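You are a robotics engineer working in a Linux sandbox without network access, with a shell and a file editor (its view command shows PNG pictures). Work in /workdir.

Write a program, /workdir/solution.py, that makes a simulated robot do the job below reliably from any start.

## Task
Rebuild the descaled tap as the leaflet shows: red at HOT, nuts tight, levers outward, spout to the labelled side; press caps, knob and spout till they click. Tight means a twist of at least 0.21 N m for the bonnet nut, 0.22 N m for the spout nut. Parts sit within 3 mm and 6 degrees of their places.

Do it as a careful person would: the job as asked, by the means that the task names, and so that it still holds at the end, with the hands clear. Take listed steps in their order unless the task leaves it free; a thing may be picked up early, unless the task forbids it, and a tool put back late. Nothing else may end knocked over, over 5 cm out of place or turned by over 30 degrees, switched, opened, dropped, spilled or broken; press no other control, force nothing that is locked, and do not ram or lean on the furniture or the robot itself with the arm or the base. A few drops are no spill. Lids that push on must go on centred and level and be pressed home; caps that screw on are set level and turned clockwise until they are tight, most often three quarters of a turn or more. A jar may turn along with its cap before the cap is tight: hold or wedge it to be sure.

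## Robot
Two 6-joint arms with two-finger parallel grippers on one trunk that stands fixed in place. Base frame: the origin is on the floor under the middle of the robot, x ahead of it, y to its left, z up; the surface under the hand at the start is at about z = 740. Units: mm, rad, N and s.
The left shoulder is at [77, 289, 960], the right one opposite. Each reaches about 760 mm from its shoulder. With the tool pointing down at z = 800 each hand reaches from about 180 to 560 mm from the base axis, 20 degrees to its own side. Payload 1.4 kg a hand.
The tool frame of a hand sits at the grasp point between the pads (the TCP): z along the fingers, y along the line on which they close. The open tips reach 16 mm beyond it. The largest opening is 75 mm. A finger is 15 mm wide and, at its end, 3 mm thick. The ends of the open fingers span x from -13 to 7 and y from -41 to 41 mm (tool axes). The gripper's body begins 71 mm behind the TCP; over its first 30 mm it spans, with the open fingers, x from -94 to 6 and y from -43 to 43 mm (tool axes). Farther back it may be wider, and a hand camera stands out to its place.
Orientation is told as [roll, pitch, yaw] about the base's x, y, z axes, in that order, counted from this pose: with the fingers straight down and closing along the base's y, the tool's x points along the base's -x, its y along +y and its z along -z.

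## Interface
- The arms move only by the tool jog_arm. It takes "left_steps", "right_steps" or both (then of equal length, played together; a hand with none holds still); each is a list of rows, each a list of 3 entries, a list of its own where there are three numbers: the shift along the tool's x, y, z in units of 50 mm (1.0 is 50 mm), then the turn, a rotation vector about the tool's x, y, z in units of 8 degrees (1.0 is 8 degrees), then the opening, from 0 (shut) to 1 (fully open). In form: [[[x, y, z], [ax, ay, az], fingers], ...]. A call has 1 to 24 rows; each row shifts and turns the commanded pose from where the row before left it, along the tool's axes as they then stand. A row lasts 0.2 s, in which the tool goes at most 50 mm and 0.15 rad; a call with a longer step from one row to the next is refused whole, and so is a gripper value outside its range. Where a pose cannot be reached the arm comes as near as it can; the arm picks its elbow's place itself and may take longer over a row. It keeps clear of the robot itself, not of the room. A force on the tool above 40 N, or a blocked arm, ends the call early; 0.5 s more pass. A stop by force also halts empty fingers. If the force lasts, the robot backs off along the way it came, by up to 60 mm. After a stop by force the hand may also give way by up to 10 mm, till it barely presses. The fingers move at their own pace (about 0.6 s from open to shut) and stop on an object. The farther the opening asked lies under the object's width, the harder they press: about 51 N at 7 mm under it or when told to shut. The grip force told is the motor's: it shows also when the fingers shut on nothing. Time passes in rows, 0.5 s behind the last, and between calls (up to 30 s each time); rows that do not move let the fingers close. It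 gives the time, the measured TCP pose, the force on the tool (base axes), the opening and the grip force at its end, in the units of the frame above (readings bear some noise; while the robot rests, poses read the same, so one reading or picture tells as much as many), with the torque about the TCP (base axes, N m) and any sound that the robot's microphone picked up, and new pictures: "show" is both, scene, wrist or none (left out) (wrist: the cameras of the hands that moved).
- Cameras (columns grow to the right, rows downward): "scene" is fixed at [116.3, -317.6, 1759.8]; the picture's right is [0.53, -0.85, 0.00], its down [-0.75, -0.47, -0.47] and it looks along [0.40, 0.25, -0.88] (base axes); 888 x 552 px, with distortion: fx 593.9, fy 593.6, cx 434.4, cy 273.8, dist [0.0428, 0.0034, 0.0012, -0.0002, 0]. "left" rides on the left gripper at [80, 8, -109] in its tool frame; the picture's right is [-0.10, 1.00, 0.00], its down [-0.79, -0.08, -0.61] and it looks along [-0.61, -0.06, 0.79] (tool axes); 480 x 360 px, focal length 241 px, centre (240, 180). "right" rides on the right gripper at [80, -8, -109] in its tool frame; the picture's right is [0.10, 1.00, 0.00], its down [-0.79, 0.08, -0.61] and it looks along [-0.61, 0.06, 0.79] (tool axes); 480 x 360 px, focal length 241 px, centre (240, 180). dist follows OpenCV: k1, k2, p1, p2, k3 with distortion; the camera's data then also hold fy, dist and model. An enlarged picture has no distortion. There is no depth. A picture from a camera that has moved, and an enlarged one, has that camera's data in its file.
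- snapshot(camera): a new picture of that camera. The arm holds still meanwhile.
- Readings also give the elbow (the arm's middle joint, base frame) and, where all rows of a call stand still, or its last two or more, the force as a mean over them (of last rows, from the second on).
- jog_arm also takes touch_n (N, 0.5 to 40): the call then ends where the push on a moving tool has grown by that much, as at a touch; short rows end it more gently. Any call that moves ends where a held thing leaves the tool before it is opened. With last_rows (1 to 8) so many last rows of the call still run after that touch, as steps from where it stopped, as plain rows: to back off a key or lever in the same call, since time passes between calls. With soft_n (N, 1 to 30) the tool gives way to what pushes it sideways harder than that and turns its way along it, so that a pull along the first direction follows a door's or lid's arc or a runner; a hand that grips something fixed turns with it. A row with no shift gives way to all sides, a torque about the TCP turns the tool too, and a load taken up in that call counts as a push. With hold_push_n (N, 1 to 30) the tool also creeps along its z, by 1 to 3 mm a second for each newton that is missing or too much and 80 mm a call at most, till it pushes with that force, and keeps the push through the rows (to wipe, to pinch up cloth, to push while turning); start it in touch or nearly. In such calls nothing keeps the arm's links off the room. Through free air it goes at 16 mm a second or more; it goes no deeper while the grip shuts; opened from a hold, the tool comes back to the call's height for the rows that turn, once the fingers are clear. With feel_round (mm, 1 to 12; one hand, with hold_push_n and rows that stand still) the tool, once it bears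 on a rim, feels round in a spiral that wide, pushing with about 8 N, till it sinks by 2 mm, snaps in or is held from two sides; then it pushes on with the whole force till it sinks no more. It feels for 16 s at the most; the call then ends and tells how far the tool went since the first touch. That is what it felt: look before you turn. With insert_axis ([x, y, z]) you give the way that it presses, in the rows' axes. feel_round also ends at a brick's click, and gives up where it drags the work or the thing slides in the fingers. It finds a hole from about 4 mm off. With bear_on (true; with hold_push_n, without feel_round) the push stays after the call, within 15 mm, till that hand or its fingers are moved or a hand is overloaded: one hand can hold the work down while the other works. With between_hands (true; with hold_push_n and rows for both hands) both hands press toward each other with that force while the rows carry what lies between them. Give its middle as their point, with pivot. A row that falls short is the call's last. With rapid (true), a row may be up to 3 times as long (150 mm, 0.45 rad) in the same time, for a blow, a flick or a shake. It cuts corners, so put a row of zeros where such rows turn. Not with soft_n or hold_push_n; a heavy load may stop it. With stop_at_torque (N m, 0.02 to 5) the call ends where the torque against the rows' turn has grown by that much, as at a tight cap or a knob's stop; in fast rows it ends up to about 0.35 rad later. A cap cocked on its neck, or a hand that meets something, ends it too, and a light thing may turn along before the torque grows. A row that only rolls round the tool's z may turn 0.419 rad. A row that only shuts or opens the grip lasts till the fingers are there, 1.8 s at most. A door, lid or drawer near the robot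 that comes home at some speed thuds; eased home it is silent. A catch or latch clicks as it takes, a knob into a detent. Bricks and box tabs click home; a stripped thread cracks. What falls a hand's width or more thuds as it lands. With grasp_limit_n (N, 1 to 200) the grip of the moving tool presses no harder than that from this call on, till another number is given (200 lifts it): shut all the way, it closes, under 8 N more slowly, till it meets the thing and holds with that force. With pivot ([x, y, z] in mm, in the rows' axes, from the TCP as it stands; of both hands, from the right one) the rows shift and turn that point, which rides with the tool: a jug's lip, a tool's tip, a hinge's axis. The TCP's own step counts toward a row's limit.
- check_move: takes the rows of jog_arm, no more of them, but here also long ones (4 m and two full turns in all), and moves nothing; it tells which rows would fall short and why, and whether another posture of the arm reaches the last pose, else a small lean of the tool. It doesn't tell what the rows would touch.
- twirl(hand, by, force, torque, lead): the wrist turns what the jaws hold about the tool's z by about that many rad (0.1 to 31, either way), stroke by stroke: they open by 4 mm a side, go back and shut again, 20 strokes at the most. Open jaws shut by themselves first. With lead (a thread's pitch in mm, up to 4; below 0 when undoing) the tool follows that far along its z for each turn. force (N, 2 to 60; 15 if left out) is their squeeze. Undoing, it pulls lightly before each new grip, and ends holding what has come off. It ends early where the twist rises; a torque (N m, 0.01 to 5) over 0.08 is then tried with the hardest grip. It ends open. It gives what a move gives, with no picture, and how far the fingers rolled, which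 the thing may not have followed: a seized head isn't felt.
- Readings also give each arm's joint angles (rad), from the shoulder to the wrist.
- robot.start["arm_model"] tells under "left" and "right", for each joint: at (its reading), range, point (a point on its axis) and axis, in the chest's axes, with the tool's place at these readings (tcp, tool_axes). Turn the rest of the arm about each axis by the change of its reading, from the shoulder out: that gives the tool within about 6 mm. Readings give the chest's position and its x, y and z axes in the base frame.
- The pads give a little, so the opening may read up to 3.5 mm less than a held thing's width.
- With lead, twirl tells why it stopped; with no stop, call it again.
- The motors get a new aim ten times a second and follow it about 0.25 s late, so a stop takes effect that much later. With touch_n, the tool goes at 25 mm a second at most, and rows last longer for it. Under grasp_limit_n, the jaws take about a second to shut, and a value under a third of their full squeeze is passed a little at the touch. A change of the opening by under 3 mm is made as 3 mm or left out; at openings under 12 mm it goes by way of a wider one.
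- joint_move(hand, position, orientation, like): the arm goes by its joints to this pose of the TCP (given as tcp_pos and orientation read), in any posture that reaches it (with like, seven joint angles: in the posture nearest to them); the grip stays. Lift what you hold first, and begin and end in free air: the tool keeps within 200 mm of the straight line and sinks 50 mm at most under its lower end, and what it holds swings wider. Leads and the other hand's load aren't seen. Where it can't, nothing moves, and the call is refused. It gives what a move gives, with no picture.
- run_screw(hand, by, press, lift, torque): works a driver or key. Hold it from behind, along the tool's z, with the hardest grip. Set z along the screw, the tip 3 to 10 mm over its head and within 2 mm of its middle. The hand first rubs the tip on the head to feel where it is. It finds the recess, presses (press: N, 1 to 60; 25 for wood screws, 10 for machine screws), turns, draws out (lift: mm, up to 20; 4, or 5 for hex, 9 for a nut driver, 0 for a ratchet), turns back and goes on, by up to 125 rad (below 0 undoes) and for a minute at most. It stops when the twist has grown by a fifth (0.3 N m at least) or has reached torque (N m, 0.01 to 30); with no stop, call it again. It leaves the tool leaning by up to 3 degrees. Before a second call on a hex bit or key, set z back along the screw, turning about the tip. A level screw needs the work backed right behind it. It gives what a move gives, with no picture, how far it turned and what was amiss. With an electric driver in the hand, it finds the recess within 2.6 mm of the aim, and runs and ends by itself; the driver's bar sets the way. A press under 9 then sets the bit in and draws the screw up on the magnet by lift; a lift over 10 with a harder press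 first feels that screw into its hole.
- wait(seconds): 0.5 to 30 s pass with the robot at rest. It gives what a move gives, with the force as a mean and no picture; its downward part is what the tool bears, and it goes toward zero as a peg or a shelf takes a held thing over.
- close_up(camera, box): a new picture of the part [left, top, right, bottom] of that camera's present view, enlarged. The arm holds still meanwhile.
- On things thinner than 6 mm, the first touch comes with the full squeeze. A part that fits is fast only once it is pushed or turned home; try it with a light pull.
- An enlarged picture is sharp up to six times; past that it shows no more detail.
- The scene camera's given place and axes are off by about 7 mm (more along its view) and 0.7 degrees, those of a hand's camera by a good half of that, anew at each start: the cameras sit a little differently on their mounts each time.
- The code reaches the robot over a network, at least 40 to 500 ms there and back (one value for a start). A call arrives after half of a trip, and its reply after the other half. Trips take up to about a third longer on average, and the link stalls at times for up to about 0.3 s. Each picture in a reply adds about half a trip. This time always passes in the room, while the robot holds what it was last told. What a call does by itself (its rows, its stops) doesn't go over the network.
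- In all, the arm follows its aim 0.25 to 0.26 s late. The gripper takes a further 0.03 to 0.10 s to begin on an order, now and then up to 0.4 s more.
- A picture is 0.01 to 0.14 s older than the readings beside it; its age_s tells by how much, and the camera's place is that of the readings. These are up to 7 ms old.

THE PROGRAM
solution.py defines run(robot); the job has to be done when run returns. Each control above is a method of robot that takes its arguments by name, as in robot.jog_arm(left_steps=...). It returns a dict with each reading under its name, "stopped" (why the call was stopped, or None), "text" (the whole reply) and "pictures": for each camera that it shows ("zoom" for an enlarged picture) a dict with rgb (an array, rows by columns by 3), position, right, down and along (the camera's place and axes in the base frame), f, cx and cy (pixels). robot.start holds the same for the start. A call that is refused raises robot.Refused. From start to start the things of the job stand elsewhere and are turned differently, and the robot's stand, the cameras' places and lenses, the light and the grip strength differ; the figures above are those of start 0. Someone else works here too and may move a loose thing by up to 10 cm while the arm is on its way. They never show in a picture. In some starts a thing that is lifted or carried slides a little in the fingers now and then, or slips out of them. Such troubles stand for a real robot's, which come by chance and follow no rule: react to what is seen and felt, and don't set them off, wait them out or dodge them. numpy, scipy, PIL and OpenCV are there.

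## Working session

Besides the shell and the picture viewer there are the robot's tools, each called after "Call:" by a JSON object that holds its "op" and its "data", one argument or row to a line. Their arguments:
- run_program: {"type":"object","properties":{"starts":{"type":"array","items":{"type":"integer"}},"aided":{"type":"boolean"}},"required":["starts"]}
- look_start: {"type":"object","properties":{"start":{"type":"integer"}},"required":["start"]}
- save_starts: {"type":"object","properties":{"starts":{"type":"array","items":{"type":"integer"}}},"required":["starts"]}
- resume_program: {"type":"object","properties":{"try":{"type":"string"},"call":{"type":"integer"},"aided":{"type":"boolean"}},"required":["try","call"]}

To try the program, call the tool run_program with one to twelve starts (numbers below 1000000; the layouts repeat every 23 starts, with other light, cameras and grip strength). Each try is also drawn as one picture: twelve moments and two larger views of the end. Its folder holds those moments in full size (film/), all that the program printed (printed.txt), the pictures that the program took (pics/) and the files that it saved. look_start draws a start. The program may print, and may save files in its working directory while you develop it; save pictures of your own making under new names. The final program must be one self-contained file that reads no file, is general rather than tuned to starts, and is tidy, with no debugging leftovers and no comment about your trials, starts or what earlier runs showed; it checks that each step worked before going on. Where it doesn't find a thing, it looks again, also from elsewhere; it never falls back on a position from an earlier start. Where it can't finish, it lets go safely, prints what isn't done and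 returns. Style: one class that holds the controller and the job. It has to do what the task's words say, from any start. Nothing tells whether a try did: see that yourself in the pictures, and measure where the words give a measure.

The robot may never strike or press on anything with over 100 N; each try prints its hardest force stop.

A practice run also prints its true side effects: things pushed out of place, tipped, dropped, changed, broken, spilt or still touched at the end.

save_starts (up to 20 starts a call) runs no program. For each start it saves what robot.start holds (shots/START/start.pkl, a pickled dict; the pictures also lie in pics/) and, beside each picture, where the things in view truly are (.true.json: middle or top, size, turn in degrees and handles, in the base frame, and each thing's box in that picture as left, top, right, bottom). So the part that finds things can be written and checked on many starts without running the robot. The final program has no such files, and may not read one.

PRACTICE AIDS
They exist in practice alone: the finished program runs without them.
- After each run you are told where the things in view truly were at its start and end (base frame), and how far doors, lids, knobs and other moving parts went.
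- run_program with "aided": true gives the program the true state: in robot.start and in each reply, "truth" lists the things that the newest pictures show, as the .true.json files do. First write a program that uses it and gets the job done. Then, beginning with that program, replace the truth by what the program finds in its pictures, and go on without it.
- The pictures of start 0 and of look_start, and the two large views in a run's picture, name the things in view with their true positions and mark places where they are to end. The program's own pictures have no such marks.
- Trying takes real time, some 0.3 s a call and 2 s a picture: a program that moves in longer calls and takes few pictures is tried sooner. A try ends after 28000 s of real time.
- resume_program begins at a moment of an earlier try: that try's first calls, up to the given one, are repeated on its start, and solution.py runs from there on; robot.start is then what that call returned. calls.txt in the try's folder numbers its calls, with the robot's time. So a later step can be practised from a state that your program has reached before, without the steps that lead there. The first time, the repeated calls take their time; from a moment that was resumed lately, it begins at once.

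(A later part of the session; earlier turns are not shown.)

```bash
cd /workdir && cat src/n_see.py src/p_plan.py
```

```text
    # ---------------------------------------------------------------------------------------------------------- seeing

    @staticmethod
    def make_view(picture, pose):
        rgb = picture['rgb']
        if 'dist' in picture:
            given, plain = (np.array([[picture['f'], 0, picture['cx'] - 0.5], [0, fy, picture['cy'] - 0.5], [0, 0, 1]])
                            for fy in (picture.get('fy', picture['f']), picture['f']))
            rgb = cv2.undistort(rgb, given, np.array(picture['dist'], float), None, plain)
        image = cv2.GaussianBlur(rgb.astype('f'), (0, 0), 0.8)
        image = (130 * ((image + 8) / (np.median(image) + 8)) ** 0.7).astype('f')
        noise = float(np.percentile(np.linalg.norm(cv2.Sobel(image, cv2.CV_32F, 1, 0) / 8, axis=2), 45))
        return Record(rgb=rgb, image=image, noise=noise, pose=pose, f=picture['f'], maps={}, grain=1.0,
                      centre=np.array([picture['cx'], picture['cy']]) - 0.5)

    def camera(self, arm):
        return self.scene_camera if arm is None else self.tool(arm) @ arm.mount

    def look(self, arm=None, at=None, span=0.0):
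        """A picture from a hand's camera, or the scene's: all of it, or span mm round a point."""
        name = arm.name if arm else 'scene'
        if at is None:
            return self.make_view(self.call('snapshot', camera=name)['pictures'][name], self.camera(arm))
        lens = self.robot.start['pictures'][name]
        size = np.array(lens['rgb'].shape[1::-1])
        whole = Record(pose=self.camera(arm), f=lens['f'], centre=np.array([lens['cx'], lens['cy']]))
        half = size * np.clip(span * pixels_per_mm(whole, at) / size[1], 1 / 6, 1) / 2
        middle = np.clip(project(whole, at), half, size - half)
        box = np.round(np.r_[middle - half, middle + half]).astype(int).tolist()
        view = self.make_view(self.call('close_up', camera=name, box=box)['pictures']['zoom'], whole.pose)
        view.grain = np.sqrt(view.f / lens['f'])
        return view

    def grippers(self):
        return [Record(pose=self.tool(arm), solids=fingers(arm.width)) for arm in self.arms]

    def landmarks(self):
        """The tap with all that is fast on it so far, and the things that may hide it."""
        fast = [part for part in self.parts if part.state == 'fitted' and part.name not in ('rod', 'knob', 'spout')]
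        others = [body for body in self.bodies()[1:] + [arm.held for arm in self.arms if arm.held]
                  if not any(body is part for part in fast)]
        return [self.tap] + fast, others + self.grippers()

    def locate_camera(self, view, rough):
        """Corrects a view's pose by the tap in its picture.  Returns the information gained, or None."""
        pivot, before, (fixed, others) = apply(view.pose, [0, 0, 150]), view.pose, self.landmarks()
        edges = outline(view, fixed, others)
        if len(edges) < 60:
            return None
        spread, starts, best = np.array([3, 3, 3, 0.015, 0.015, 0.015]) * (6 if rough else 2), [], (0.5, before, None)
        steps = both_ways(1, 12 * DEG if rough else 3 * DEG, 0.6 * DEG).ravel()
        turns = np.stack(np.meshgrid(steps, steps, steps[len(steps) // 4:-len(steps) // 4:3]), -1).reshape(-1, 3)
        motions = np.tile(np.eye(4), (len(turns), 1, 1))
        motions[:, :3, :3] = Rotation.from_rotvec(turns @ before[:3, :3].T).as_matrix()
        for depth in (0, -15, 15, -30, 30) if rough else (0,):
            motions[:, :3, 3] = before[:3, 3] - motions[:, :3, :3] @ (before[:3, 3] + depth * before[:3, 2])
            starts.append(motions[rate(view, edges[::3], motions, 2.5).argmax()].copy())
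        for moved in starts:
            view.pose = before
            view.pose = inverse(align([(view, edges)], pivot, spread, (8, 6, 4), moved)[0]) @ before
            moved, information, share = align([(view, outline(view, fixed, others))], pivot, spread, (3, 2, 1.5))
            if share > best[0]:
                best = share, inverse(moved) @ view.pose, information
        view.pose = best[1]
        print('    tap seen %.2f' % best[0], difference(before @ frame([0, 0, 150]), view.pose @ frame([0, 0, 150]))[:3])  # DEV
        return best[2]

    @staticmethod
    def locate_fingers(arm, views):
        """Corrects the mount of a hand's camera by where its fingertips show.  Returns whether they did."""
        sights = [(Record(**{**vars(view), 'pose': arm.given_mount}), fingertips(arm.width)) for view in views]
        motions = shifts(*(both_ways(axis, 10, 1.0) for axis in np.eye(3)))
        moved = motions[sum(rate(view, edges, motions, 1.5) for view, edges in sights).argmax()]
        moved, _, share = align(sights, np.array([0, 0, 10.0]), [4, 4, 4, 0.003, 0.003, 0.003], (3, 2, 1.5), moved)
        if share > 0.55:
            arm.given_mount = inverse(moved) @ arm.given_mount
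            arm.mount = arm.given_mount.copy()
        return share > 0.55

    def calibrate(self, arm, view, information):
        """Adds a sighting of the tap, and refits the arm's base, joint zeros and camera to all of them."""
        root = np.linalg.cholesky(np.linalg.inv(np.linalg.inv(information) + np.diag(np.square(MODEL_ERROR)))).T
        arm.sightings = arm.sightings[:8] + arm.sightings[8:][-15:] + [(arm.q, view.pose, root)]
        ahead = frame([0, 0, 150])

        def adopt(x):
            arm.zero, arm.base = x[:6], motion(x[6:12], arm.points[0])
            arm.mount = motion(x[12:], np.zeros(3)) @ arm.given_mount

        def misfit(scaled):
            adopt(scaled * CALIBRATION_SPREAD)
            return np.concatenate([scaled] + [root @ difference(self.tool(arm, q) @ arm.mount @ ahead, seen @ ahead)
                                              for q, seen, root in arm.sightings])

        arm.fit = least_squares(misfit, arm.fit, loss='soft_l1', f_scale=2.0, max_nfev=8).x
        adopt(arm.fit * CALIBRATION_SPREAD)


    # -------------------------------------------------------------------------------------------------------- planning

    def bodies(self, without=None):
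        """All that stands on the table."""
        fixtures = [body for body in (self.tap, self.rack) if body]
        return fixtures + [part for part in self.parts if part is not without and part.state not in ('lost', 'held')]

    def obstacles(self, without=None):
        return np.vstack([np.zeros(3)] + [skin(body) for body in self.bodies(without)])

    def gap(self, pose, obstacles, narrow, wide):
        """How near the hand at a pose comes to the obstacles or, with its camera, to the table."""
        near = obstacles[np.abs(obstacles[:, :2] - pose[:2, 3]).max(1) < 230]
        return min(gripper_gap(apply(inverse(pose), near), narrow, wide),
                   apply(pose, CAMERA_BODY)[2] - CAMERA_RADIUS - TABLE)

    def raised(self, arm, pose, height):
        """The pose at a greater height; drawn toward the shoulder or leaning more, if the reach calls for that."""
        pose = shifted(pose, max(height - pose[2, 3], 0) * UP)
        inward = unit((arm.points[0] - pose[:3, 3]) * [1, 1, 0])
        for amount in range(30):
            for pull, lean in (8, 0), (0, 2 * DEG), (8, 2 * DEG):
                eased = motion(amount * np.r_[pull * inward, lean * np.cross(UP, inward)], pose[:3, 3]) @ pose
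                if self.solve(arm, eased) is not None:
                    return eased
        raise Setback('a pose is out of reach')

    def travel(self, arm, goal):
        """Goes up, across and down to a pose, just high enough to clear everything."""
        start, obstacles = self.tool(arm), self.obstacles()
        tree = cKDTree(obstacles)
        load = skin(Record(pose=arm.held.grip, solids=arm.held.solids))[::3] if arm.held else FINGERTIP[None]

        def clear(q):
            pose = self.tool(arm, q)
            points = apply(pose, load)
            return min(self.gap(pose, obstacles, 0, max(arm.width, arm.opening)), points[:, 2].min() - TABLE,
                       tree.query(points, distance_upper_bound=50)[0].min()) > TRAVEL_GAP

        for height in max(start[2, 3], goal[2, 3]) + np.arange(0, 330, 20):
            first, last = self.raised(arm, start, height), self.raised(arm, goal, height)
            rise = self.line(arm, start, first, 18, arm.q)
            over = self.solve(arm, last)
            across = np.linspace(rise[-1], over, int(np.abs(over - rise[-1]).max() / 0.06) + 2)
            if all(clear(q) for q in across):
                break
        self.expect(self.follow(arm, [*rise, *across, *self.line(arm, last, goal, 18, over)]))

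    @staticmethod
    def expect(stopped):
        if stopped:
            raise Setback(f'the arm stopped: {stopped}')

    def park(self, arm):
        """Takes an arm out of the scene camera's view."""
        if arm.post != 'parked':
            arm.post = None
            self.travel(arm, frame([230, arm.side * 500, TABLE + 250], leaning(0, arm.side * 0.8)))
            arm.post = 'parked'

    def stand_by(self, arm):
        """Takes an arm to where it leaves room for the other one and watches the tap from the side."""
        if arm.post != 'watching':
            arm.post = None
            self.set_fingers(arm, 75)
            self.travel(arm, shifted(frame(self.tap.pose[:3, 3], leaning(30 * DEG, -arm.side * 55 * DEG)),
                                     [-165, arm.side * 235, 215]))
            arm.post = 'watching'

    def make_room(self, arm, point):
        """Gets the other arm out of the way of one that is to work at a point."""
        other = self.other(arm)
        if (point[1] - self.tap.pose[1, 3]) * other.side > 0:
            self.park(other)
        elif other.post != 'parked':
            self.stand_by(other)
        arm.post = None

    @staticmethod
    def grip_pose(part, pose, tilt, yaw):
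        """The tool's pose when it holds a part that stands at pose."""
        short = 6 * max(0.0, 1 - tilt / (45 * DEG)) * np.array([np.cos(yaw), np.sin(yaw), 0])
        return frame(apply(pose, part.kind.hold) - short, leaning(tilt, yaw)) @ frame(-FINGERTIP)

    def grips(self, part, pose, seated=False, strains=None):
        """The ways to hold a part at a pose, by the name of the grip: for each the cost, the arm and the tool's pose.
        A part can be carried from one pose to another with a grip of the same name."""
        point, obstacles = apply(pose, part.kind.hold), self.obstacles(part)
        aside = np.linalg.norm(obstacles[:, :2] - point[:2], axis=1)
        obstacles = obstacles[(aside > 27) | ((aside > 14) & (obstacles[:, 2] > point[2]))]
        screwed = seated and 'nut' in part.name
        bow = skin(Record(pose=pose, solids=part.solids[2:])) if part.name == 'spout' else np.zeros((1, 3))
        lifts = (0, 25, part.kind.gates[0] - part.kind.seat + 25 if seated else 50)
        found, strains = {}, {} if strains is None else strains
        for arm in [self.right] if screwed else self.arms:
            heading = bearing(point - arm.points[0])
            if norm((point - arm.points[0])[:2]) > 720:
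                continue
            if part.kind.period and not screwed:
                yaws = bearing(pose[:3, 0]) + part.kind.headings
            else:
                yaws = heading + np.arange(-75, 76, 15) * DEG
            for tilt in part.kind.tilts:
                for index, yaw in enumerate(yaws):
                    swing = wrap(yaw - heading - screwed * STROKE / 2)
                    grip, place = self.grip_pose(part, pose, tilt, yaw), (arm.name, tilt, round(swing, 3))
                    if place not in strains:
                        poses = [shifted(grip, lift * UP) for lift in lifts] + [spin(-STROKE, point) @ grip] * screwed
                        strains[place] = np.inf if abs(swing) > 2 else self.strain(arm, poses, obstacles, part.kind, bow)
                    cost = strains[place] + swing ** 2 + (tilt / (30 * DEG) - 0.5) ** 2
                    name = arm.name, tilt, index if part.kind.keyed else 0
                    if cost < found.get(name, (np.inf,))[0]:
                        found[name] = cost, arm, grip
        return found

    def strain(self, arm, poses, obstacles, kind, carried=np.zeros((1, 3))):
        """How awkward it is for an arm to work at these poses.  Carried obstacles count at the first one only."""
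        q, elbow, room = None, np.inf, np.inf
        for pose in poses:
            q = self.solve(arm, pose, q)
            if q is None:
                return np.inf
            elbow, room = min(elbow, q[2]), min(room, (np.minimum(q - arm.limits[:, 0], arm.limits[:, 1] - q)).min())
        gap = min(self.gap(poses[0], carried, kind.width, kind.opening),
                  *(self.gap(pose, obstacles, kind.width, kind.opening) for pose in poses))
        if gap < 1 or elbow < STRAIGHTEST_ELBOW + 0.08 or room < 0.15:
            return np.inf
        return (max(0.0, 12 - gap) / 4) ** 2 + (max(0.0, 0.95 - elbow) / 0.25) ** 2 + (max(0.0, 0.4 - room) / 0.2) ** 2

    @staticmethod
    def best_carry(taking, leaving):
        """The cheapest grip that suits two poses: its cost, the arm, and the tool's pose at each."""
        carries = [(taking[name][0] + leaving[name][0], *taking[name][1:], leaving[name][2])
                   for name in taking if name in leaving]
        return min(carries, key=lambda carry: carry[0], default=(np.inf,))

    def free_spots(self, part):
        """Places in front of the tap where a part can be put down, the roomiest first."""
        obstacles = self.obstacles(part)
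        tree = cKDTree(obstacles[obstacles[:, 2] < TABLE + 200, :2])
        spots = np.array([[x, y, 0] for x in range(-150, -99, 15) for y in range(-90, 181, 15)]) + self.tap.pose[:3, 3]
        room = np.minimum(tree.query(spots[:, :2])[0], 75) - 0.05 * np.abs(spots[:, 1])
        chosen = []
        for spot in spots[np.argsort(-room)]:
            if len(chosen) < 3 and all(norm(spot - other) > 40 for other in chosen):
                chosen.append(spot)
        return chosen, tree

    def plan(self, part):
        """How to take a part to its seat or, if one grip cannot do that, to a stop on the table.
        Returns the arm, the tool's pose at both ends, and the part's pose at the stop or None."""
        taking, seating = self.grips(part, part.pose), self.grips(part, part.seat, True)
        cost, *best = self.best_carry(taking, seating)
        best.append(None)
        if cost > RELAY_COST and part.name not in RACKED:
            spots, tree = self.free_spots(part)
            for spot in spots:
                strains = {}
                for yaw in np.arange(0, part.kind.period or 0.1, 15 * DEG):
                    stop = frame(spot, turn(yaw * UP))
                    if tree.query(skin(Record(pose=stop, solids=part.solids))[:, :2])[0].min() > 15:
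                        resting = self.grips(part, stop, strains=strains)
                        first, second = self.best_carry(taking, resting), self.best_carry(resting, seating)
                        if first[0] + second[0] + RELAY_COST < cost:
                            cost, best = first[0] + second[0] + RELAY_COST, [*first[1:], stop]
        if cost == np.inf:
            raise Setback('no grip reaches it')
        return best
```

```bash
cd /workdir && cat src/p_survey.py src/a_head.py; cat exp/lib.py exp/e4.py exp/m.py dev/harness.py dev/go.sh dev/mk.sh
```

```text
    # --------------------------------------------------------------------------------------------------------- finding

    def overlook(self, arm, point, back=100, swing=0.0, tilt=12 * DEG):
        """Takes a hand high over the table, to where its camera looks down on a point."""
        offset = (point - arm.points[0]) * [1, 1, 0]
        yaw = bearing(offset) + swing
        position = point - min(back, norm(offset) - 250) * np.array([np.cos(yaw), np.sin(yaw), 0])
        arm.post, arm.opening = None, 75
        self.travel(arm, self.raised(arm, frame([*position[:2], TABLE + OVERHEAD + 60 * (tilt - 12 * DEG)], leaning(tilt, yaw)), 0))

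    def find_fixture(self, arm, name, solids, turns):
        """Looks for a large thing all over the work area, then checks it close up.  Returns it as a body, or None."""
        view, others, leads = self.look(arm), self.grippers() + self.bodies()[:1], []
        level, grid = [9, 9, 0.01, 1e-4, 1e-4, 0.05], shifts(both_ways(AHEAD, 130, 4), both_ways(LEFT, 80, 4))
        for y in range(-300, 301, 150):
            body = Record(name=name, pose=frame([520, y, TABLE]), solids=solids)
            body.pose = search([view], body, grid, turns, 2, others)[1]
            share = refine([view], body, np.zeros(3), level, others)
            whole = len(outline(view, [body], others)) / len(outline(view, [body], margin=-9999))
            if not self.tap or norm(body.pose[:2, 3] - self.tap.pose[:2, 3]) > 170:
                leads.append((share * min(1.0, whole / 0.6), body))
        for _, body in sorted(leads, key=lambda lead: -lead[0])[:2]:
            view = self.look(arm, body.pose[:3, 3] + 30 * UP, 280)
            refine([view], body, np.zeros(3), level, others)
            share = refine([view], Record(**vars(body)), np.zeros(3), [9, 9, 9, 0.02, 0.02, 0.02], others)
            print('    fixture', np.array([f[0] for f in leads]), body.pose[:3, 3], round(bearing(body.pose[:3, 0]) / DEG, 1), '%.2f' % share)  # DEV
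            if share > 0.58:
                return body
        return None

    def find_tap(self):
        for arm in self.arms:
            self.park(arm)
        for arm in None, self.right, self.left:
            if arm:
                self.overlook(arm, np.array([520.0, 0, TABLE]), 200)
            self.tap = self.find_fixture(arm, 'tap', tap_solids(), both_ways(UP, 25 * DEG, 3 * DEG))
            if arm:
                self.park(arm)
            if self.tap:
                return
        raise Setback('the tap cannot be found')

    def sight_tap(self, arm):
        """Calibrates an arm by one more picture of the tap.  Returns the view, or None."""
        view = self.look(arm)
        if not arm.fingers_seen:
            arm.fingers_seen = self.locate_fingers(arm, [view])
            view.pose = self.camera(arm)
        information = self.locate_camera(view, len(arm.sightings) < 2)
        if information is None:
            return None
        self.calibrate(arm, view, information)
        return view

    def calibrate_from_above(self, arm):
        """Also reads which side is HOT, from the colours of the labels."""
        self.park(self.other(arm))
        for back, swing in (190, 0), (130, 25), (230, -20), (150, -10), (210, 15):
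            if len(arm.sightings) < 3:
                self.overlook(arm, self.tap.pose[:3, 3], back, swing * DEG)
                view = self.sight_tap(arm)
                for side in (1, -1) if view else ():
                    label = segment([-58, side * 58, 11.5], [-58, side * 94, 11.5])[:, :3]
                    self.hot_side += side * warmth(view, apply(self.tap.pose, np.vstack([label, label + 10 * UP])))
        if len(arm.sightings) < 2 or not arm.fingers_seen:
            raise Setback(f'the {arm.name} hand cannot make out the tap')

    def calibrate_close_by(self, arm):
        self.stand_by(self.other(arm))
        centre, obstacles = self.tap.pose[:3, 3], self.obstacles()
        for tilt, swing, back, height in (10, 20, 90, 130), (20, -20, 70, 120), (30, 0, 50, 110), (15, 15, 130, 100):
            yaw = bearing(centre - arm.points[0]) + swing * DEG
            back = max(back, norm((centre - arm.points[0])[:2]) - 450 - 2 * tilt)
            pose = frame(centre + [-back * np.cos(yaw), -back * np.sin(yaw), height], leaning(tilt * DEG, yaw))
            if self.solve(arm, pose) is not None and self.gap(pose, obstacles, 0, 75) > TRAVEL_GAP:
                arm.post = None
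                self.travel(arm, pose)
                self.sight_tap(arm)

    def scan(self, view, name, places, grid=level_grid(22.5, 1.5)):
        """Where a kind of part may stand in a view, near any of the places.  Returns (quality, colour, pose) for each."""
        kind, solids, others = KINDS[name], SHAPES[name], self.grippers() + self.bodies()[:2]
        racked, found = name in RACKED, []
        leads = [search([view], Record(pose=frame(place), solids=solids[:1]), grid, UNTURNED, 2, others[3:] * racked)
                 for place in places if in_picture(view, project(view, place + 38 * racked * UP), -10)]
        for score, pose in sorted(leads, key=lambda lead: -lead[0])[:4]:
            if score < 0.18:
                break
            body = Record(pose=pose, solids=solids)
            if kind.period:
                body.pose = search([view], body, level_grid(3, 1.5), both_ways(UP, kind.period / 2, 6 * DEG), 2, others)[1]
            lean = 0.02 if name == 'rod' else 0.003
            share = refine([view], body, np.zeros(3), [5, 5, 2, lean, lean, 0.1 if kind.period else 1e-4], others)
            edges = outline(view, [body], others)
            if len(edges) < max(20, 0.75 * len(outline(view, [body], others[3:] * racked, -9999))):
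                continue
            quality = share + rate(view, edges, np.eye(4)[None], 1)[0]
            if name == 'cartridge':
                red = warmth(view, apply(body.pose, np.outer(np.arange(24, 33), UP))) > 0.3
                found.append((quality, 'red' if red else 'blue', body.pose))
                continue
            seen = tint(view, body, others)
            for colour in ('red', 'blue') if name == 'cap' else (None,):
                found.append((quality - max(0.0, norm(seen - TINTS.get((name, colour), seen)) - 0.35), colour, body.pose))
        return found

    def adopt(self, candidates):
        """Gives the lost parts the best of the (quality, colour, pose, name) that stand on a free place."""
        for quality, colour, pose, name in sorted(candidates, key=lambda candidate: -candidate[0]):
            lost = [part for part in self.parts if (part.name, part.colour, part.state) == (name, colour, 'lost')]
            if quality < 1.2 or not lost:
                continue
            taken = np.vstack([skin(body) for body in self.bodies() if not (name in RACKED and body is self.rack)])
            taken = taken[taken[:, 2] < TABLE + 55]
            if np.linalg.norm(taken[:, :2] - pose[:2, 3], axis=1).min() > max(SHAPES[name][0].high[0] / 1.16 - 2, 8):
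                lost[0].pose, lost[0].state = pose, 'loose'
                print('    found', name, colour or '', pose[:3, 3].round(1), round(bearing(pose[:3, 0]) / DEG), '%.2f' % quality)  # DEV

    def lost_names(self, racked):
        return sorted({part.name for part in self.parts if part.state == 'lost' and (part.name in RACKED) == racked})

    def nearer_arm(self, point):
        """The arm that is to look at a point, with the other one out of its way."""
        arm = self.left if point[1] > -40 else self.right
        self.park(self.other(arm))
        return arm

    def survey_rack(self, swing):
        for y in 200, -200:
            if not self.rack:
                point = np.array([550.0, y, TABLE])
                arm = self.nearer_arm(point)
                self.overlook(arm, point, 190, swing, 36 * DEG)
                self.rack = self.find_fixture(arm, 'rack', rack_solids(), both_ways(UP, 90 * DEG, 4 * DEG))
        if not self.rack:
            return
        arm = self.nearer_arm(self.rack.pose[:3, 3])
        self.overlook(arm, self.rack.pose[:3, 3], 200, swing, 40 * DEG)
        views = [self.look(arm, apply(self.rack.pose, point), span)
                 for point, span in (((0, 0, 80), 330), ((0, 55, 50), 170), ((0, -55, 50), 170))]
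        self.match(views, self.rack, level_grid(9, 1.5), UNTURNED, [4, 4, 1.5, 0.002, 0.002, 0.02], self.grippers())
        grid = shifts(both_ways(self.rack.pose[:3, 0], 4.5, 1.5), both_ways(self.rack.pose[:3, 1], 15, 1.5))
        self.adopt([(*entry, name) for view in views for name in self.lost_names(True) if name != 'spout' for entry in
                    self.scan(view, name, apply(self.rack.pose, both_ways(LEFT, 90, 30) + RACKED[name] * UP), grid)])
        if 'spout' in self.lost_names(True):
            self.survey_spout(arm, views[0])

    def survey_spout(self, arm, view):
        """The spout stands somewhere along the rack, and sags a little toward its outlet."""
        spout = self.parts[-1]
        spout.pose, others = self.rack.pose @ frame(RACKED['spout'] * UP, turn(2 * DEG * LEFT)), self.surroundings(spout)
        grid = shifts(both_ways(self.rack.pose[:3, 0], 1.5, 1.5), both_ways(self.rack.pose[:3, 1], 95, 1))
        spout.pose = search([view], spout, grid, both_ways(UP, np.pi, 3 * DEG), 1.5, others)[1]
        views = [self.look(arm, apply(spout.pose, [x, 0, z]), span) for x, z, span in spout.kind.sights]
        share = self.match(views[:1], spout, level_grid(14, 0.6), UNTURNED, [2, 2, 0.3, 1e-4, 1e-4, 1e-4], others)
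        print('    spout', apply(inverse(self.rack.pose), spout.pose[:3, 3]), round(share, 2))  # DEV
        if share > 0.6 and self.find_bow(views, spout, others) > 0.3:
            spout.pose = frame(spout.pose[:3, 3], turn(bearing(spout.pose[:3, 0]) * UP) @ turn(2 * DEG * LEFT))
            spout.state = 'loose'

    def survey_table(self, swing, near=None):
        """Looks over the table tile by tile for the lost parts; outward from a place, if one is given."""
        tiles = [np.array([x, y, TABLE]) for row, y in enumerate(range(310, -501, -135))
                 for x in (395, 525, 655)[::(-1) ** row]]
        if near is not None:
            tiles = [np.array([*near[:2], TABLE])] + sorted(tiles, key=lambda tile: norm(tile - near))
        candidates = []
        for tile in tiles:
            arm = self.nearer_arm(tile)
            self.overlook(arm, tile, 100, swing)
            view, places = self.look(arm, tile, 200), level_grid(90, 45)[:, :3, 3] + tile
            candidates += [(*entry, name) for name in self.lost_names(False) for entry in self.scan(view, name, places)]
            if near is not None:
                self.adopt([candidate for candidate in candidates if candidate[0] > 1.35])
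                if not self.lost_names(False):
                    return
        self.adopt(candidates)

    def find_lost(self, near=None):
        for swing in 0, 0.4, -0.4:
            if self.lost_names(True):
                self.survey_rack(swing)
            if self.lost_names(False):
                self.survey_table(swing, near)
"""Rebuilds the basin tap, part by part, in the order of its leaflet.

Lengths are in mm, angles in rad.  Poses are 4 x 4 matrices.  A small motion is six numbers: a shift, then a rotation
vector about a given point.
"""
import re
from types import SimpleNamespace as Record

import cv2
import numpy as np
from scipy.optimize import least_squares
from scipy.spatial import cKDTree
from scipy.spatial.transform import Rotation

DEG = np.pi / 180
AHEAD, LEFT, UP = np.eye(3)
FINGERS_DOWN = np.diag([-1.0, 1.0, -1.0])
UNTURNED = np.zeros((1, 3))
TIPPED = np.vstack([UNTURNED] + [[np.cos(a), np.sin(a), 0] for a in np.arange(6) * np.pi / 3]) * 9 * DEG
JOINTS = [0, 1, 3, 4, 5, 6]
FINGERTIP = np.array([7.0, 0.0, 16.0])
CAMERA_BODY, CAMERA_RADIUS = np.array([87.0, 0.0, -118.0]), 30.0


# ---------------------------------------------------------------------------------------------------------------- poses

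def turn(vector):
    return cv2.Rodrigues(np.array(vector, float))[0]


def frame(position=(0, 0, 0), rotation=np.eye(3)):
    pose = np.eye(4)
    pose[:3, :3], pose[:3, 3] = rotation, position
    return pose


def inverse(pose):
    return frame(-pose[:3, :3].T @ pose[:3, 3], pose[:3, :3].T)


def apply(pose, points):
    return np.asarray(points, float) @ pose[:3, :3].T + pose[:3, 3]


def shifted(pose, by):
    return frame(pose[:3, 3] + by, pose[:3, :3])


def shifts(*ranges):
    """All shifts on a grid, as poses.  Each range is an array of vectors."""
    vectors = np.zeros((1, 3))
    for steps in ranges:
        vectors = (vectors[:, None] + steps).reshape(-1, 3)
    poses = np.tile(np.eye(4), (len(vectors), 1, 1))
    poses[:, :3, 3] = vectors
    return poses


def both_ways(direction, reach, step):
    return np.outer(np.arange(-int(reach / step), int(reach / step) + 1) * step, direction)


def motion(step, pivot):
    rotation = turn(step[3:])
    return frame(pivot + step[:3] - rotation @ pivot, rotation)


def difference(start, end):
    return np.r_[end[:3, 3] - start[:3, 3], Rotation.from_matrix(end[:3, :3] @ start[:3, :3].T).as_rotvec()]


def leaning(tilt, yaw):
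    """The tool's orientation with the fingers leaning by tilt from straight down toward the heading yaw."""
    return turn([0, 0, yaw]) @ turn([0, -tilt, 0]) @ FINGERS_DOWN


def spin(angle, point=np.zeros(3)):
    """A turn about the vertical through a point."""
    return motion(np.array([0, 0, 0, 0, 0, angle]), point)


def lean_of(pose):
    return float(np.arccos(min(pose[2, 2], 1.0)))


def bearing(vector):
    return float(np.arctan2(vector[1], vector[0]))


def wrap(angle, period=2 * np.pi):
    return (angle + period / 2) % period - period / 2


def unit(vectors):
    return vectors / np.maximum(np.linalg.norm(vectors, axis=-1, keepdims=True), 1e-9)


def norm(vector):
    return float(np.linalg.norm(vector))

def slim(v): return Record(**{k:x for k,x in vars(v).items() if k not in('image','maps')})
NOTES=[]
def _note(self,tag,views,bodies,others,share):
    for v in views:
        k=len(NOTES); e=outline(v,bodies,others)
        NOTES.append(dict(k=k,tag=tag,n=self.robot.n,name=getattr(bodies[-1],'name','tap'),share=share,view=slim(v),edges=e.astype('f'),poses=[(getattr(x,'name','tap'),x.pose.copy()) for x in bodies],
            arms=[(self.tool(a),a.width) for a in self.arms]))
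TapBuilder.note=_note; OUT['notes']=NOTES
def save(b,tag):
    st=dict(n=b.robot.n,arms=[{k:v for k,v in vars(a).items() if k!='held'} for a in b.arms],held=[None if a.held is None else [p is a.held for p in b.parts].index(True) for a in b.arms],
      parts=[{k:v for k,v in vars(p).items() if k not in('solids','kind')} for p in b.parts],tap=b.tap.pose,rack=b.rack.pose,
      rest={k:v for k,v in vars(b).items() if k not in('robot','arms','left','right','parts','tap','rack','carry')},start={k:v for k,v in b.robot.start.items()})
    pickle.dump(st,open('ck_%s.pkl'%tag,'wb')); print('== checkpoint',tag,'call',b.robot.n,'t',b.robot.last['t'])
def restore(spy,path):
    st=pickle.load(open(path,'rb')); now=spy.start; spy.n=st.get('n',0); spy.start=st['start']; b=TapBuilder(spy); vars(b).update(st['rest']); b.tap=Record(name='tap',pose=st['tap'],solids=tap_solids()); b.rack=Record(name='rack',pose=st['rack'],solids=rack_solids())
    b.parts=[Record(**{'on_post':p['state']=='fitted','tight':False,**p},solids=SHAPES[p['name']],kind=KINDS[p['name']]) for p in st['parts']]
    for p in b.parts:
        if p.seat is not None:
            p.seat=p.seat.copy(); p.seat[2,3]=TABLE+p.kind.seat
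            if p.state=='fitted' and p.name not in ('lever','rod','knob','spout'): p.pose=p.seat
    for a,d,h in zip(b.arms,st['arms'],st['held']): vars(a).update(d); a.held=None if h is None else b.parts[h]
    if 'left_tcp_pos' in now:
        for a in b.arms: b.read(a,now)
    return b
def snap(b,a,p,t,span=70):
    at=apply(p.seat,b.extent(p)[0]) if p.name not in SOFT else p.seat[:3,3]*[1,1,0]+[0,0,TABLE+76]
    for e in (a,b.other(a)): OUT.setdefault('v',[]).append((p.name+' '+t,slim(b.look(e,at,span))))
def fit_simple(b,step): b.fit(*step); print('askew',b.straighten())
def slim(v): return Record(**{k:x for k,x in vars(v).items() if k not in('image','maps')})
def main(spy):
    b=restore(spy,'/workdir/runs/038_start4/ck_18.pkl')
    for i in range(19,20):
        fit_simple(b,STEPS[i]); save(b,str(i))

import pickle, time, traceback, os
np.set_printoptions(precision=2,suppress=True,linewidth=200)
class Spy:
    def __init__(s,robot): s.r=robot; s.start=robot.start; s.Refused=robot.Refused; s.log=[]; s.n=0; s.tag=None; s.last=robot.start
    def __getattr__(s,name):
        def f(**k):
            r=getattr(s.r,name)(**k); s.n+=1
            if 'left_tcp_pos' in r: s.last=r
            ex=[l for l in r.get('text','').split('\n') if l and not l.startswith(('left_','right_','chest','t:')) and 'joints allow' not in l and l!='taken' and 'stops so far' not in l and 'stopped in row' not in l and 'of its own' not in l and 'pics/' not in l and 'picture' not in l.lower()]
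            if ex or r.get('stopped'): print('   [%d]'%s.n,name,r.get('stopped') or '',ex)
            s.log.append(dict(n=s.n,name=name,args=k,tag=s.tag,reply={a:b for a,b in r.items() if a!='pictures'}))
            return r
        return f
OUT={}
def run(robot):
    spy=Spy(robot); t0=time.time()
    try: main(spy)
    except Exception: traceback.print_exc(file=__import__('sys').stdout)
    finally:
        pickle.dump(dict(start={k:v for k,v in robot.start.items()},log=spy.log,out=OUT),open('log.pkl','wb')); print('calls',spy.n,'sim t',spy.last['t'],'real',round(time.time()-t0),'cpu',round(time.process_time()))
#!/bin/bash
# go.sh RUN TAG FIRST LAST
cd /workdir
cat > exp/m.py <<X
def main(spy):
    b=restore(spy,'/workdir/runs/$1/ck_$2.pkl')
    for i in range($3,$4):
        fit_simple(b,STEPS[i]); save(b,str(i))
X
dev/mk.sh exp/lib.py exp/e4.py exp/m.py && grep "== checkpoint $2 " runs/$1/printed.txt
#!/bin/bash
# usage: mk.sh experiment.py   (no argument: final program)
cd /workdir
cat src/*.py > dev/core.py
if [ -n "$1" ]; then cat dev/core.py dev/harness.py "$@" > solution.py; else cat dev/core.py > solution.py; fi
python3 -m py_compile solution.py
```

```bash
cd /workdir && cat src/b_solids.py
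```

```text
# --------------------------------------------------------------------------------------------------------------- solids
# A solid tells which of its edges may show from an eye point (as points and tangents), and which points lie inside it.

def segment(start, end, spacing=2.0):
    start, end = np.array(start, float), np.array(end, float)
    count = int(np.clip(norm(end - start) / spacing, 2, 30))
    points = start + (np.arange(count)[:, None] + 0.5) / count * (end - start)
    return np.hstack([points, np.tile(unit(end - start), (count, 1))])


def circle(radius, z):
    count = int(np.clip(3 * radius, 20, 56))
    angles = (np.arange(count) + 0.5) * 2 * np.pi / count
    c, s = np.cos(angles), np.sin(angles)
    return np.column_stack([radius * c, radius * s, np.full(count, z), -s, c, np.zeros(count)])


def thinned(points):
    return points[np.unique(np.round(points / 4), axis=0, return_index=True)[1]]


def lathe(profile, pose=np.eye(4), sides=0, rims=None, bends=()):
    """A body of revolution.  The (r, z) profile runs up the outside; with sides, its widest part is a prism.  Of its
    corners, the rims always show as edges and the bends only as outline."""
    profile = np.array(profile, float)
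    widest, low, high = profile[:, 0].max(), profile[:, 1].min(), profile[:, 1].max()
    section = np.zeros((int(10 * (high - low)) + 5, int(10 * widest) + 5), np.uint8)
    cv2.fillPoly(section, [np.round(10 * (profile - [0, low]) + [0, 2]).astype(np.int32)], 1)
    section = cv2.erode(section, np.ones((3, 3), np.uint8)) > 0
    angles = (np.arange(sides + 1) + 0.5) * 2 * np.pi / max(sides, 1)
    corners = np.column_stack([np.cos(angles), np.sin(angles)]) * widest / np.cos(np.pi / max(sides, 3))
    fixed = [np.zeros((0, 6))]
    for r, z in profile if rims is None else profile[rims]:
        if sides and r == widest:
            fixed += [segment([*a, z], [*b, z]) for a, b in zip(corners, corners[1:])]
        elif r > 0:
            fixed.append(circle(r, z))
    walls = [(a, b) for a, b in zip(profile, profile[1:]) if b[1] - a[1] > 2]

    def edges(eye):
        found = list(fixed)
        for i in bends:
            ring = circle(*profile[i])
            ray = eye - ring[:, :3]
            outward = (ray[:, :2] * ring[:, :2]).sum(1) / profile[i, 0]
            below, above = (dz * outward - dr * ray[:, 2] for dr, dz in np.diff(profile[i - 1:i + 2], axis=0))
            found.append(ring[below * above < 0])
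        for (r0, z0), (r1, z1) in walls:
            if sides and r0 == r1 == widest:
                found += [segment([*a, z0], [*a, z1]) for a in corners[1:]]
                continue
            cosine = (r0 + (r1 - r0) / (z1 - z0) * (eye[2] - z0)) / max(np.hypot(*eye[:2]), 1e-6)
            for sign in (1, -1) if abs(cosine) < 0.95 else ():
                angle = np.arctan2(eye[1], eye[0]) + sign * np.arccos(cosine)
                way = np.array([np.cos(angle), np.sin(angle)])
                found.append(segment([*(r0 * way), z0], [*(r1 * way), z1], 1.5))
        return np.vstack(found)

    def inside(p):
        r = np.hypot(p[..., 0], p[..., 1])
        if sides:
            flat = r * np.cos(wrap(np.arctan2(p[..., 1], p[..., 0]), 2 * np.pi / sides))
            r = np.maximum(flat, np.minimum(r, widest - 1))
        return section[np.clip(10 * (p[..., 2] - low) + 2.5, 0, len(section) - 1).astype(int),
                       np.minimum(10 * r + 0.5, section.shape[1] - 1).astype(int)]

    reach = 1.16 * widest
    levels = np.vstack([np.linspace(a, b, int(norm(b - a) / 6) + 2) for a, b in zip(profile, profile[1:])])
    skin = np.vstack([circle(r * (reach / widest if sides else 1), z)[::2, :3] for r, z in levels])
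    return Record(pose=pose, edges=edges, inside=inside, skin=thinned(skin), low=np.array([-reach, -reach, low]),
                  high=np.array([reach, reach, high]))


def rod(start, end, radius):
    """A cylinder of which only the flanks show."""
    way = np.array(end, float) - start
    rotation = Rotation.align_vectors([way], [UP])[0].as_matrix()
    return lathe([(0, 0), (radius, 0), (radius, norm(way)), (0, norm(way))], frame(start, rotation), rims=[])


def block(low, high, lines=()):
    """A box that hides what is behind it, and shows the given lines."""
    low, high = np.array(low, float), np.array(high, float)
    fixed = np.vstack([np.zeros((0, 6))] + [segment(a, b, 4) for a, b in lines])
    x, y = np.meshgrid(*(np.linspace(a, b, int((b - a) / 9) + 2) for a, b in zip(low[:2], high[:2])))
    skin = np.column_stack([x.ravel(), y.ravel(), np.full(x.size, high[2])])
    return Record(pose=np.eye(4), edges=lambda eye: fixed, skin=skin, low=low, high=high,
                  inside=lambda p: ((p > low + 0.1) & (p < high - 0.1)).all(-1))


def board(x, y, z, rounding):
    """A board with rounded edges that lies on the table."""
    half, middle = np.array([x, y, z / 2]) - rounding, np.array([0, 0, z / 2])
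    solids = []
    for along, first, second in np.eye(3), np.eye(3)[[1, 2, 0]], np.eye(3)[[2, 0, 1]]:
        solids.append(block(middle - half - rounding * along, middle + half + rounding * along))
        for corner in first + second, first - second, second - first, -first - second:
            solids.append(rod(middle + half * (corner - along), middle + half * (corner + along), rounding))
    return solids


def squashed(solid, ratio):
    """A rubber ring that is pinched to a ratio of its width along y."""
    scale = np.array([1, ratio, 1])
    return Record(pose=solid.pose, edges=lambda eye: solid.edges(eye / scale) * np.tile(scale, 2), skin=solid.skin * scale,
                  inside=lambda p: solid.inside(p / scale), low=solid.low * scale, high=solid.high * scale)


def skin(body):
    return np.vstack([apply(body.pose @ solid.pose, solid.skin) for solid in body.solids])


def finger_thickness(z):
    return np.interp(z, [-62, -15, 14], [27, 8, 2.3])


def fingers(width):
    """The gripper at an opening, in the tool's frame."""
    def inside(p):
        x, y, z = p[..., 0], np.abs(p[..., 1]) - width / 2, p[..., 2]
        return (x < 8) & (x > 0.925 * (z - 14) - 7.5) & (z < 15.5) & (y > 0.2) & (y < finger_thickness(z) + 1.5)

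    half = max(46, width / 2 + 32)
    return [Record(pose=np.eye(4), inside=inside, low=np.array([-80, low, -64]), high=np.array([8, low + 30, 16]))
            for low in (width / 2, -width / 2 - 30)] + [block([-94, -half, -100], [14, half, -64])]


def gripper_gap(points, narrow, wide):
    """How near points in the tool's frame come to the hand, while its opening goes from narrow to wide."""
    def outside(*excess):
        excess = np.array(excess)
        return (np.linalg.norm(np.maximum(excess, 0), axis=0) + np.minimum(excess.max(0), 0)).min(initial=200)

    x, y, z = points[:, 0], np.abs(points[:, 1]), points[:, 2]
    return min(outside(np.maximum(x - 7, 0.73 * (0.925 * (z - 16) - 6 - x)), np.maximum(z - 16, -71 - z),
                       np.maximum(narrow / 2 - y, y - wide / 2 - finger_thickness(z))),
               outside(np.maximum(x - 8, -94 - x), y - max(48, wide / 2 + 30), np.maximum(z + 64, -105 - z)),
               outside(np.hypot(x + 44, y) - 52, np.maximum(z + 100, -280 - z)),
               outside(np.maximum(x - 80, -x), y - 20, np.abs(z + 122) - 18),
               outside(np.linalg.norm(points - CAMERA_BODY, axis=1) - CAMERA_RADIUS))


def fingertips(width):
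    """The outline of the fingertips as the hand's camera sees it, in the tool's frame."""
    edges = []
    for side in (1, -1):
        for start, end, spacing in (((6, 0, 14.2), (-5, 0, 14.2), 1), ((-7, 0, 13.1), (-26.4, 0, -7.8), 2),
                                    ((7, 2.5, 13.2), (7, 7.8, -13.8), 2), ((7, 0.3, 14.2), (7, 2, 14.2), 0.2)):
            edges.append(segment(*((np.array(p) + [0, width / 2, 0]) * [1, side, 1] for p in (start, end)), spacing))
    return np.vstack(edges)


def hidden(points, eye, bodies):
    """Which points the bodies hide from the eye."""
    result = np.zeros(len(points), bool)
    for body in bodies:
        for solid in body.solids:
            local = inverse(body.pose @ solid.pose)
            start = apply(local, points)
            ray = apply(local, eye) - start
            ray[np.abs(ray) < 1e-9] = 1e-9
            a, b = (solid.low - start) / ray, (solid.high - start) / ray
            near, far = np.maximum(np.minimum(a, b).max(1), 0), np.minimum(np.maximum(a, b).min(1), 1)
            hit = np.flatnonzero((near < far) & ~result)
            if len(hit):
                steps = near[hit, None] + (far - near)[hit, None] * np.linspace(0.02, 0.98, 32)
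                result[hit] = solid.inside(start[hit, None] + ray[hit, None] * steps[..., None]).any(1)
    return result


# ------------------------------------------------------------------------------------------------------------- pictures

def project(view, points):
    local = (points - view.pose[:3, 3]) @ view.pose[:3, :3]
    return local[..., :2] / np.maximum(local[..., 2:], 1) * view.f + view.centre


def in_picture(view, pixels, margin=3):
    return ((pixels > margin) & (pixels < np.array(view.image.shape[1::-1]) - 1 - margin)).all(-1)


def pixels_per_mm(view, point):
    return view.f / max((point - view.pose[:3, 3]) @ view.pose[:3, 2], 1)


def normals(view, edges):
    along = project(view, edges[:, :3] + 0.1 * edges[:, 3:]) - project(view, edges[:, :3])
    return unit(along[:, ::-1] * [1, -1])


def move_edges(pose, edges):
    return np.hstack([apply(pose, edges[:, :3]), edges[:, 3:] @ pose[:3, :3].T])


def outline(view, bodies, others=(), margin=3):
    """The edges of the bodies that show in a view, when the other bodies stand there too."""
    eye, edges = view.pose[:3, 3], []
    for body in bodies:
        for solid in body.solids:
            pose = body.pose @ solid.pose
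            edges.append(move_edges(pose, solid.edges(apply(inverse(pose), eye))))
    edges = np.vstack(edges)
    edges = edges[in_picture(view, project(view, edges[:, :3]), margin)]
    return edges[~hidden(edges[:, :3], eye, [*bodies, *others])]


def edge_maps(view, blur):
    """How much each pixel looks like an edge, for eight directions of its normal."""
    blur = max(1.0, round(2 * blur) / 2)
    if blur not in view.maps:
        gx, gy = (cv2.Sobel(view.image, cv2.CV_32F, *way) / 8 for way in ((1, 0), (0, 1)))
        across = [np.linalg.norm(gx * np.cos(a) + gy * np.sin(a), axis=2) for a in np.arange(8, dtype='f') * np.pi / 8]
        maps = [np.maximum(across[i] - 1.5 * across[(i + 4) % 8] - view.noise, 0) for i in range(8)]
        view.maps[blur] = np.stack([cv2.GaussianBlur(m / (m + 3), (0, 0), blur) for m in maps]) * np.hypot(1, blur / 1.5)
        view.maps[blur][:, [0, -1]] = view.maps[blur][:, :, [0, -1]] = 0
    return view.maps[blur]


def rate(view, edges, motions, blur):
    """How well the edges match the picture after each of the motions."""
    maps = edge_maps(view, blur)
    normal = normals(view, edges)
    direction = np.round(np.arctan2(normal[:, 1], normal[:, 0]) / np.pi * 8).astype(int) % 8
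    moved = edges[:, :3] @ motions[:, :3, :3].transpose(0, 2, 1) + motions[:, None, :3, 3]
    pixels = np.clip(project(view, moved) + 0.5, 0, [maps.shape[2] - 1, maps.shape[1] - 1]).astype(int)
    return maps[direction, pixels[..., 1], pixels[..., 0]].mean(1)


def colour_at(view, points):
    """The logarithm of the colour that most of these points have in a view."""
    pixels = project(view, points)
    pixels = np.round(pixels[in_picture(view, pixels)]).astype(int)
    return np.log(np.median(view.rgb[pixels[:, 1], pixels[:, 0]], axis=0) + 3) if len(pixels) else np.zeros(3)


def warmth(view, points):
    red, _, blue = colour_at(view, points)
    return red - blue


def tint(view, body, others):
    """The colour of a body against that of the table round it."""
    points, eye = skin(body), view.pose[:3, 3]
    around = apply(body.pose, circle(np.abs(body.solids[0].high[:2]).max() + 7, 0)[:, :3])
    return colour_at(view, points[~hidden(points, eye, [body, *others])]) - colour_at(view, around)


def nearest_edges(view, pixels, normal, reach):
    """Looks along each normal for a strong edge close by.  Returns the offsets and strengths."""
    offsets = np.arange(-reach - 1, reach + 1.01, 0.5)
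    profile = 0
    for aside in (-1.5, 0, 1.5):
        at = (pixels[:, None] + normal[:, None] * offsets[:, None] + aside * normal[:, None, ::-1] * [1, -1]).astype('f')
        profile = profile + cv2.remap(view.image, at[..., 0], at[..., 1], cv2.INTER_CUBIC, borderMode=cv2.BORDER_REPLICATE)
    slope = np.linalg.norm(profile[:, 2:] - profile[:, :-2], axis=2) / 3
    before, middle, after, offsets = slope[:, :-2], slope[:, 1:-1], slope[:, 2:], offsets[2:-2]
    merit = (middle >= before) & (middle > after) & (middle > 0.6 + 1.7 * view.noise)
    merit = merit * np.sqrt(middle) * np.exp(-0.5 * (offsets / (0.6 * reach)) ** 2)
    best = np.arange(len(pixels)), merit.argmax(1)
    a, b, c = before[best], middle[best], after[best]
    return offsets[best[1]] + 0.25 * (a - c) / np.minimum(a - 2 * b + c, -1e-6), b * (merit[best] > 0)


def align(sights, pivot, spread, reaches, start=np.eye(4)):
    """Finds the rigid motion that lays edges onto their pictures.  sights are (view, edges); spread is how far each of
    the six numbers of the motion may be expected to go.  Returns the motion, its information and the matched share."""
    prior, moved, share = np.diag(1 / np.square(spread)), start, 0.0
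    information = prior
    sights = [(view, edges) for view, edges in sights if len(edges)]
    for reach in reaches if sights else ():
        matches = []
        for view, edges in sights:
            now = move_edges(moved, edges)
            pixels, normal = project(view, now[:, :3]), normals(view, now)
            offset, strength = nearest_edges(view, pixels, normal, reach * view.grain)
            matches.append((view, edges[:, :3], normal, pixels + normal * offset[:, None], strength / (strength + 3)))
        for _ in range(4):
            step = difference(frame(pivot), moved @ frame(pivot))
            information, pull, hits = prior.copy(), -prior @ step, []
            for view, points, normal, seen, trust in matches:
                points = apply(moved, points)
                pixels, depth = project(view, points), (points - view.pose[:3, 3]) @ view.pose[:3, 2]
                error = ((seen - pixels) * normal).sum(1) / view.grain
                slope = np.column_stack([normal * view.f, -((pixels - view.centre) * normal).sum(1)])
                slope = slope @ view.pose[:3, :3].T / (depth[:, None] * view.grain)
                jacobian = np.hstack([slope, np.cross(points - apply(moved, pivot), slope)])
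                weight = trust / (1 + (3.5 * error / reach) ** 2) / (0.5 * reach) ** 2
                information += jacobian.T @ (jacobian * weight[:, None])
                pull += jacobian.T @ (weight * error)
                hits.append((np.abs(error) < 0.8) & (trust > 0))
            moved = motion(np.linalg.solve(information, pull), apply(moved, pivot)) @ moved
            share = float(np.concatenate(hits).mean())
    return moved, information, share


def search(views, body, grid, turns, blur, others=()):
    """Tries a body at each of the turns and shifts.  Returns the mean score of the best pose, and that pose.  Poses are
    ranked by what their edges score beyond chance, so that hiding edges neither helps nor hurts."""
    best = -np.inf, -1.0, body.pose
    for vector in turns:
        trial = Record(pose=frame(body.pose[:3, 3], turn(vector) @ body.pose[:3, :3]), solids=body.solids)
        sights = [(view, outline(view, [trial], others, -60)[::2]) for view in views]
        count = sum(len(edges) for _, edges in sights)
        total = sum(rate(view, edges, grid, blur) * len(edges) for view, edges in sights if len(edges))
        if count and total.max() - 0.25 * count > best[0]:
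            best = total.max() - 0.25 * count, total.max() / count, grid[total.argmax()] @ trial.pose
    return best[1:]


def refine(views, body, pivot, spread, others=()):
    """Fits a body's pose to the views.  Returns the share of its edges that then show where they should."""
    for reaches in (4, 3), (2.5, 2, 1.5):
        sights = [(view, outline(view, [body], others)) for view in views]
        moved, _, share = align(sights, apply(body.pose, pivot), spread, reaches)
        body.pose = moved @ body.pose
    return share


def level_grid(reach, step):
    return shifts(both_ways(AHEAD, reach, step), both_ways(LEFT, reach, step))
```

```bash
cd /workdir && cat dev/nv.py dev/lg.py; ls runs/042_start4 runs/042_start4/film; python3 dev/nv.py 042_start4 list | tail -150 | awk '{printf "%s | ", $0} NR%4==0 {print ""}' | cut -c1-220
```

```text
from viz import *
import sys
L=pickle.load(open(sys.argv[1]+'/log.pkl','rb')); N=L['out']['notes']
if len(sys.argv)==2: print(' '.join('%d:%s/%s/%.2f'%(n['k'],n['tag'][0],n['name'][:4],n['share']) for n in N)); sys.exit()
ks=[]
for a in sys.argv[2].split(','):
    ks+=list(range(int(a.split(':')[0]),int(a.split(':')[1]))) if ':' in a else [int(a)]
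plain='p' in sys.argv[3:]; sc=[float(x) for x in sys.argv[3:] if x[0] in '01']; sc=sc[0] if sc else .8
ims=[over(N[k]['view'],[] if plain else [N[k]['edges']],k=sc*480/N[k]['view'].rgb.shape[1],flip=N[k]['view'].rgb.shape[1]!=888,text='%d n%d %s %s %.2f'%(N[k]['k'],N[k]['n'],N[k]['tag'],N[k]['name'],N[k]['share'])) for k in ks]
mosaic(ims,'m1.png',max(1,int(1560/(480*sc))))
from viz import *
import sys
L=pickle.load(open(sys.argv[1]+'/log.pkl','rb')); a,z=map(int,sys.argv[2].split(':')); h=sys.argv[3] if len(sys.argv)>3 else 'right'
q0=None
for e in L['log']:
    r=e['reply']
    if a<=e['n']<=z and h+'_tcp_pos' in r and e['name']!='close_up':
        q=np.array(r[h+'_joint angles'])[JOINTS]; 
        print(e['n'],e['name'][:4],len(e['args'].get(h+'_steps',[])),np.array(r[h+'_tcp_pos']).round(1),(np.array(r[h+'_orientation'])/DEG).round(1),'dq',None if q0 is None else ((q-q0)*1000).round().astype(int),'w',r[h+'_width'],r[h+'_grasp_force'],'F',np.array(r[h+'_contact_force']).round().astype(int),'Tz',r[h+'_wrist_torque'][2]); q0=q
runs/042_start4:
calls.txt
ck_19.pkl
film
film.png
log.pkl
pics
printed.txt
solution.py

runs/042_start4/film:
00_3158s.png
01_3158s.png
02_3325s.png
03_3325s.png
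04_3500s.png
05_3500s.png
06_3692s.png
07_3692s.png
08_3887s.png
09_3887s.png
10_3974s.png
11_3974s.pngTraceback (most recent call last):
  File "/workdir/dev/nv.py", line 3, in <module>
    L=pickle.load(open(sys.argv[1]+'/log.pkl','rb')); N=L['out']['notes']
                  ~~~~^^^^^^^^^^^^^^^^^^^^^^^^^^^^^
FileNotFoundError: [Errno 2] No such file or directory: '042_start4/log.pkl'
```

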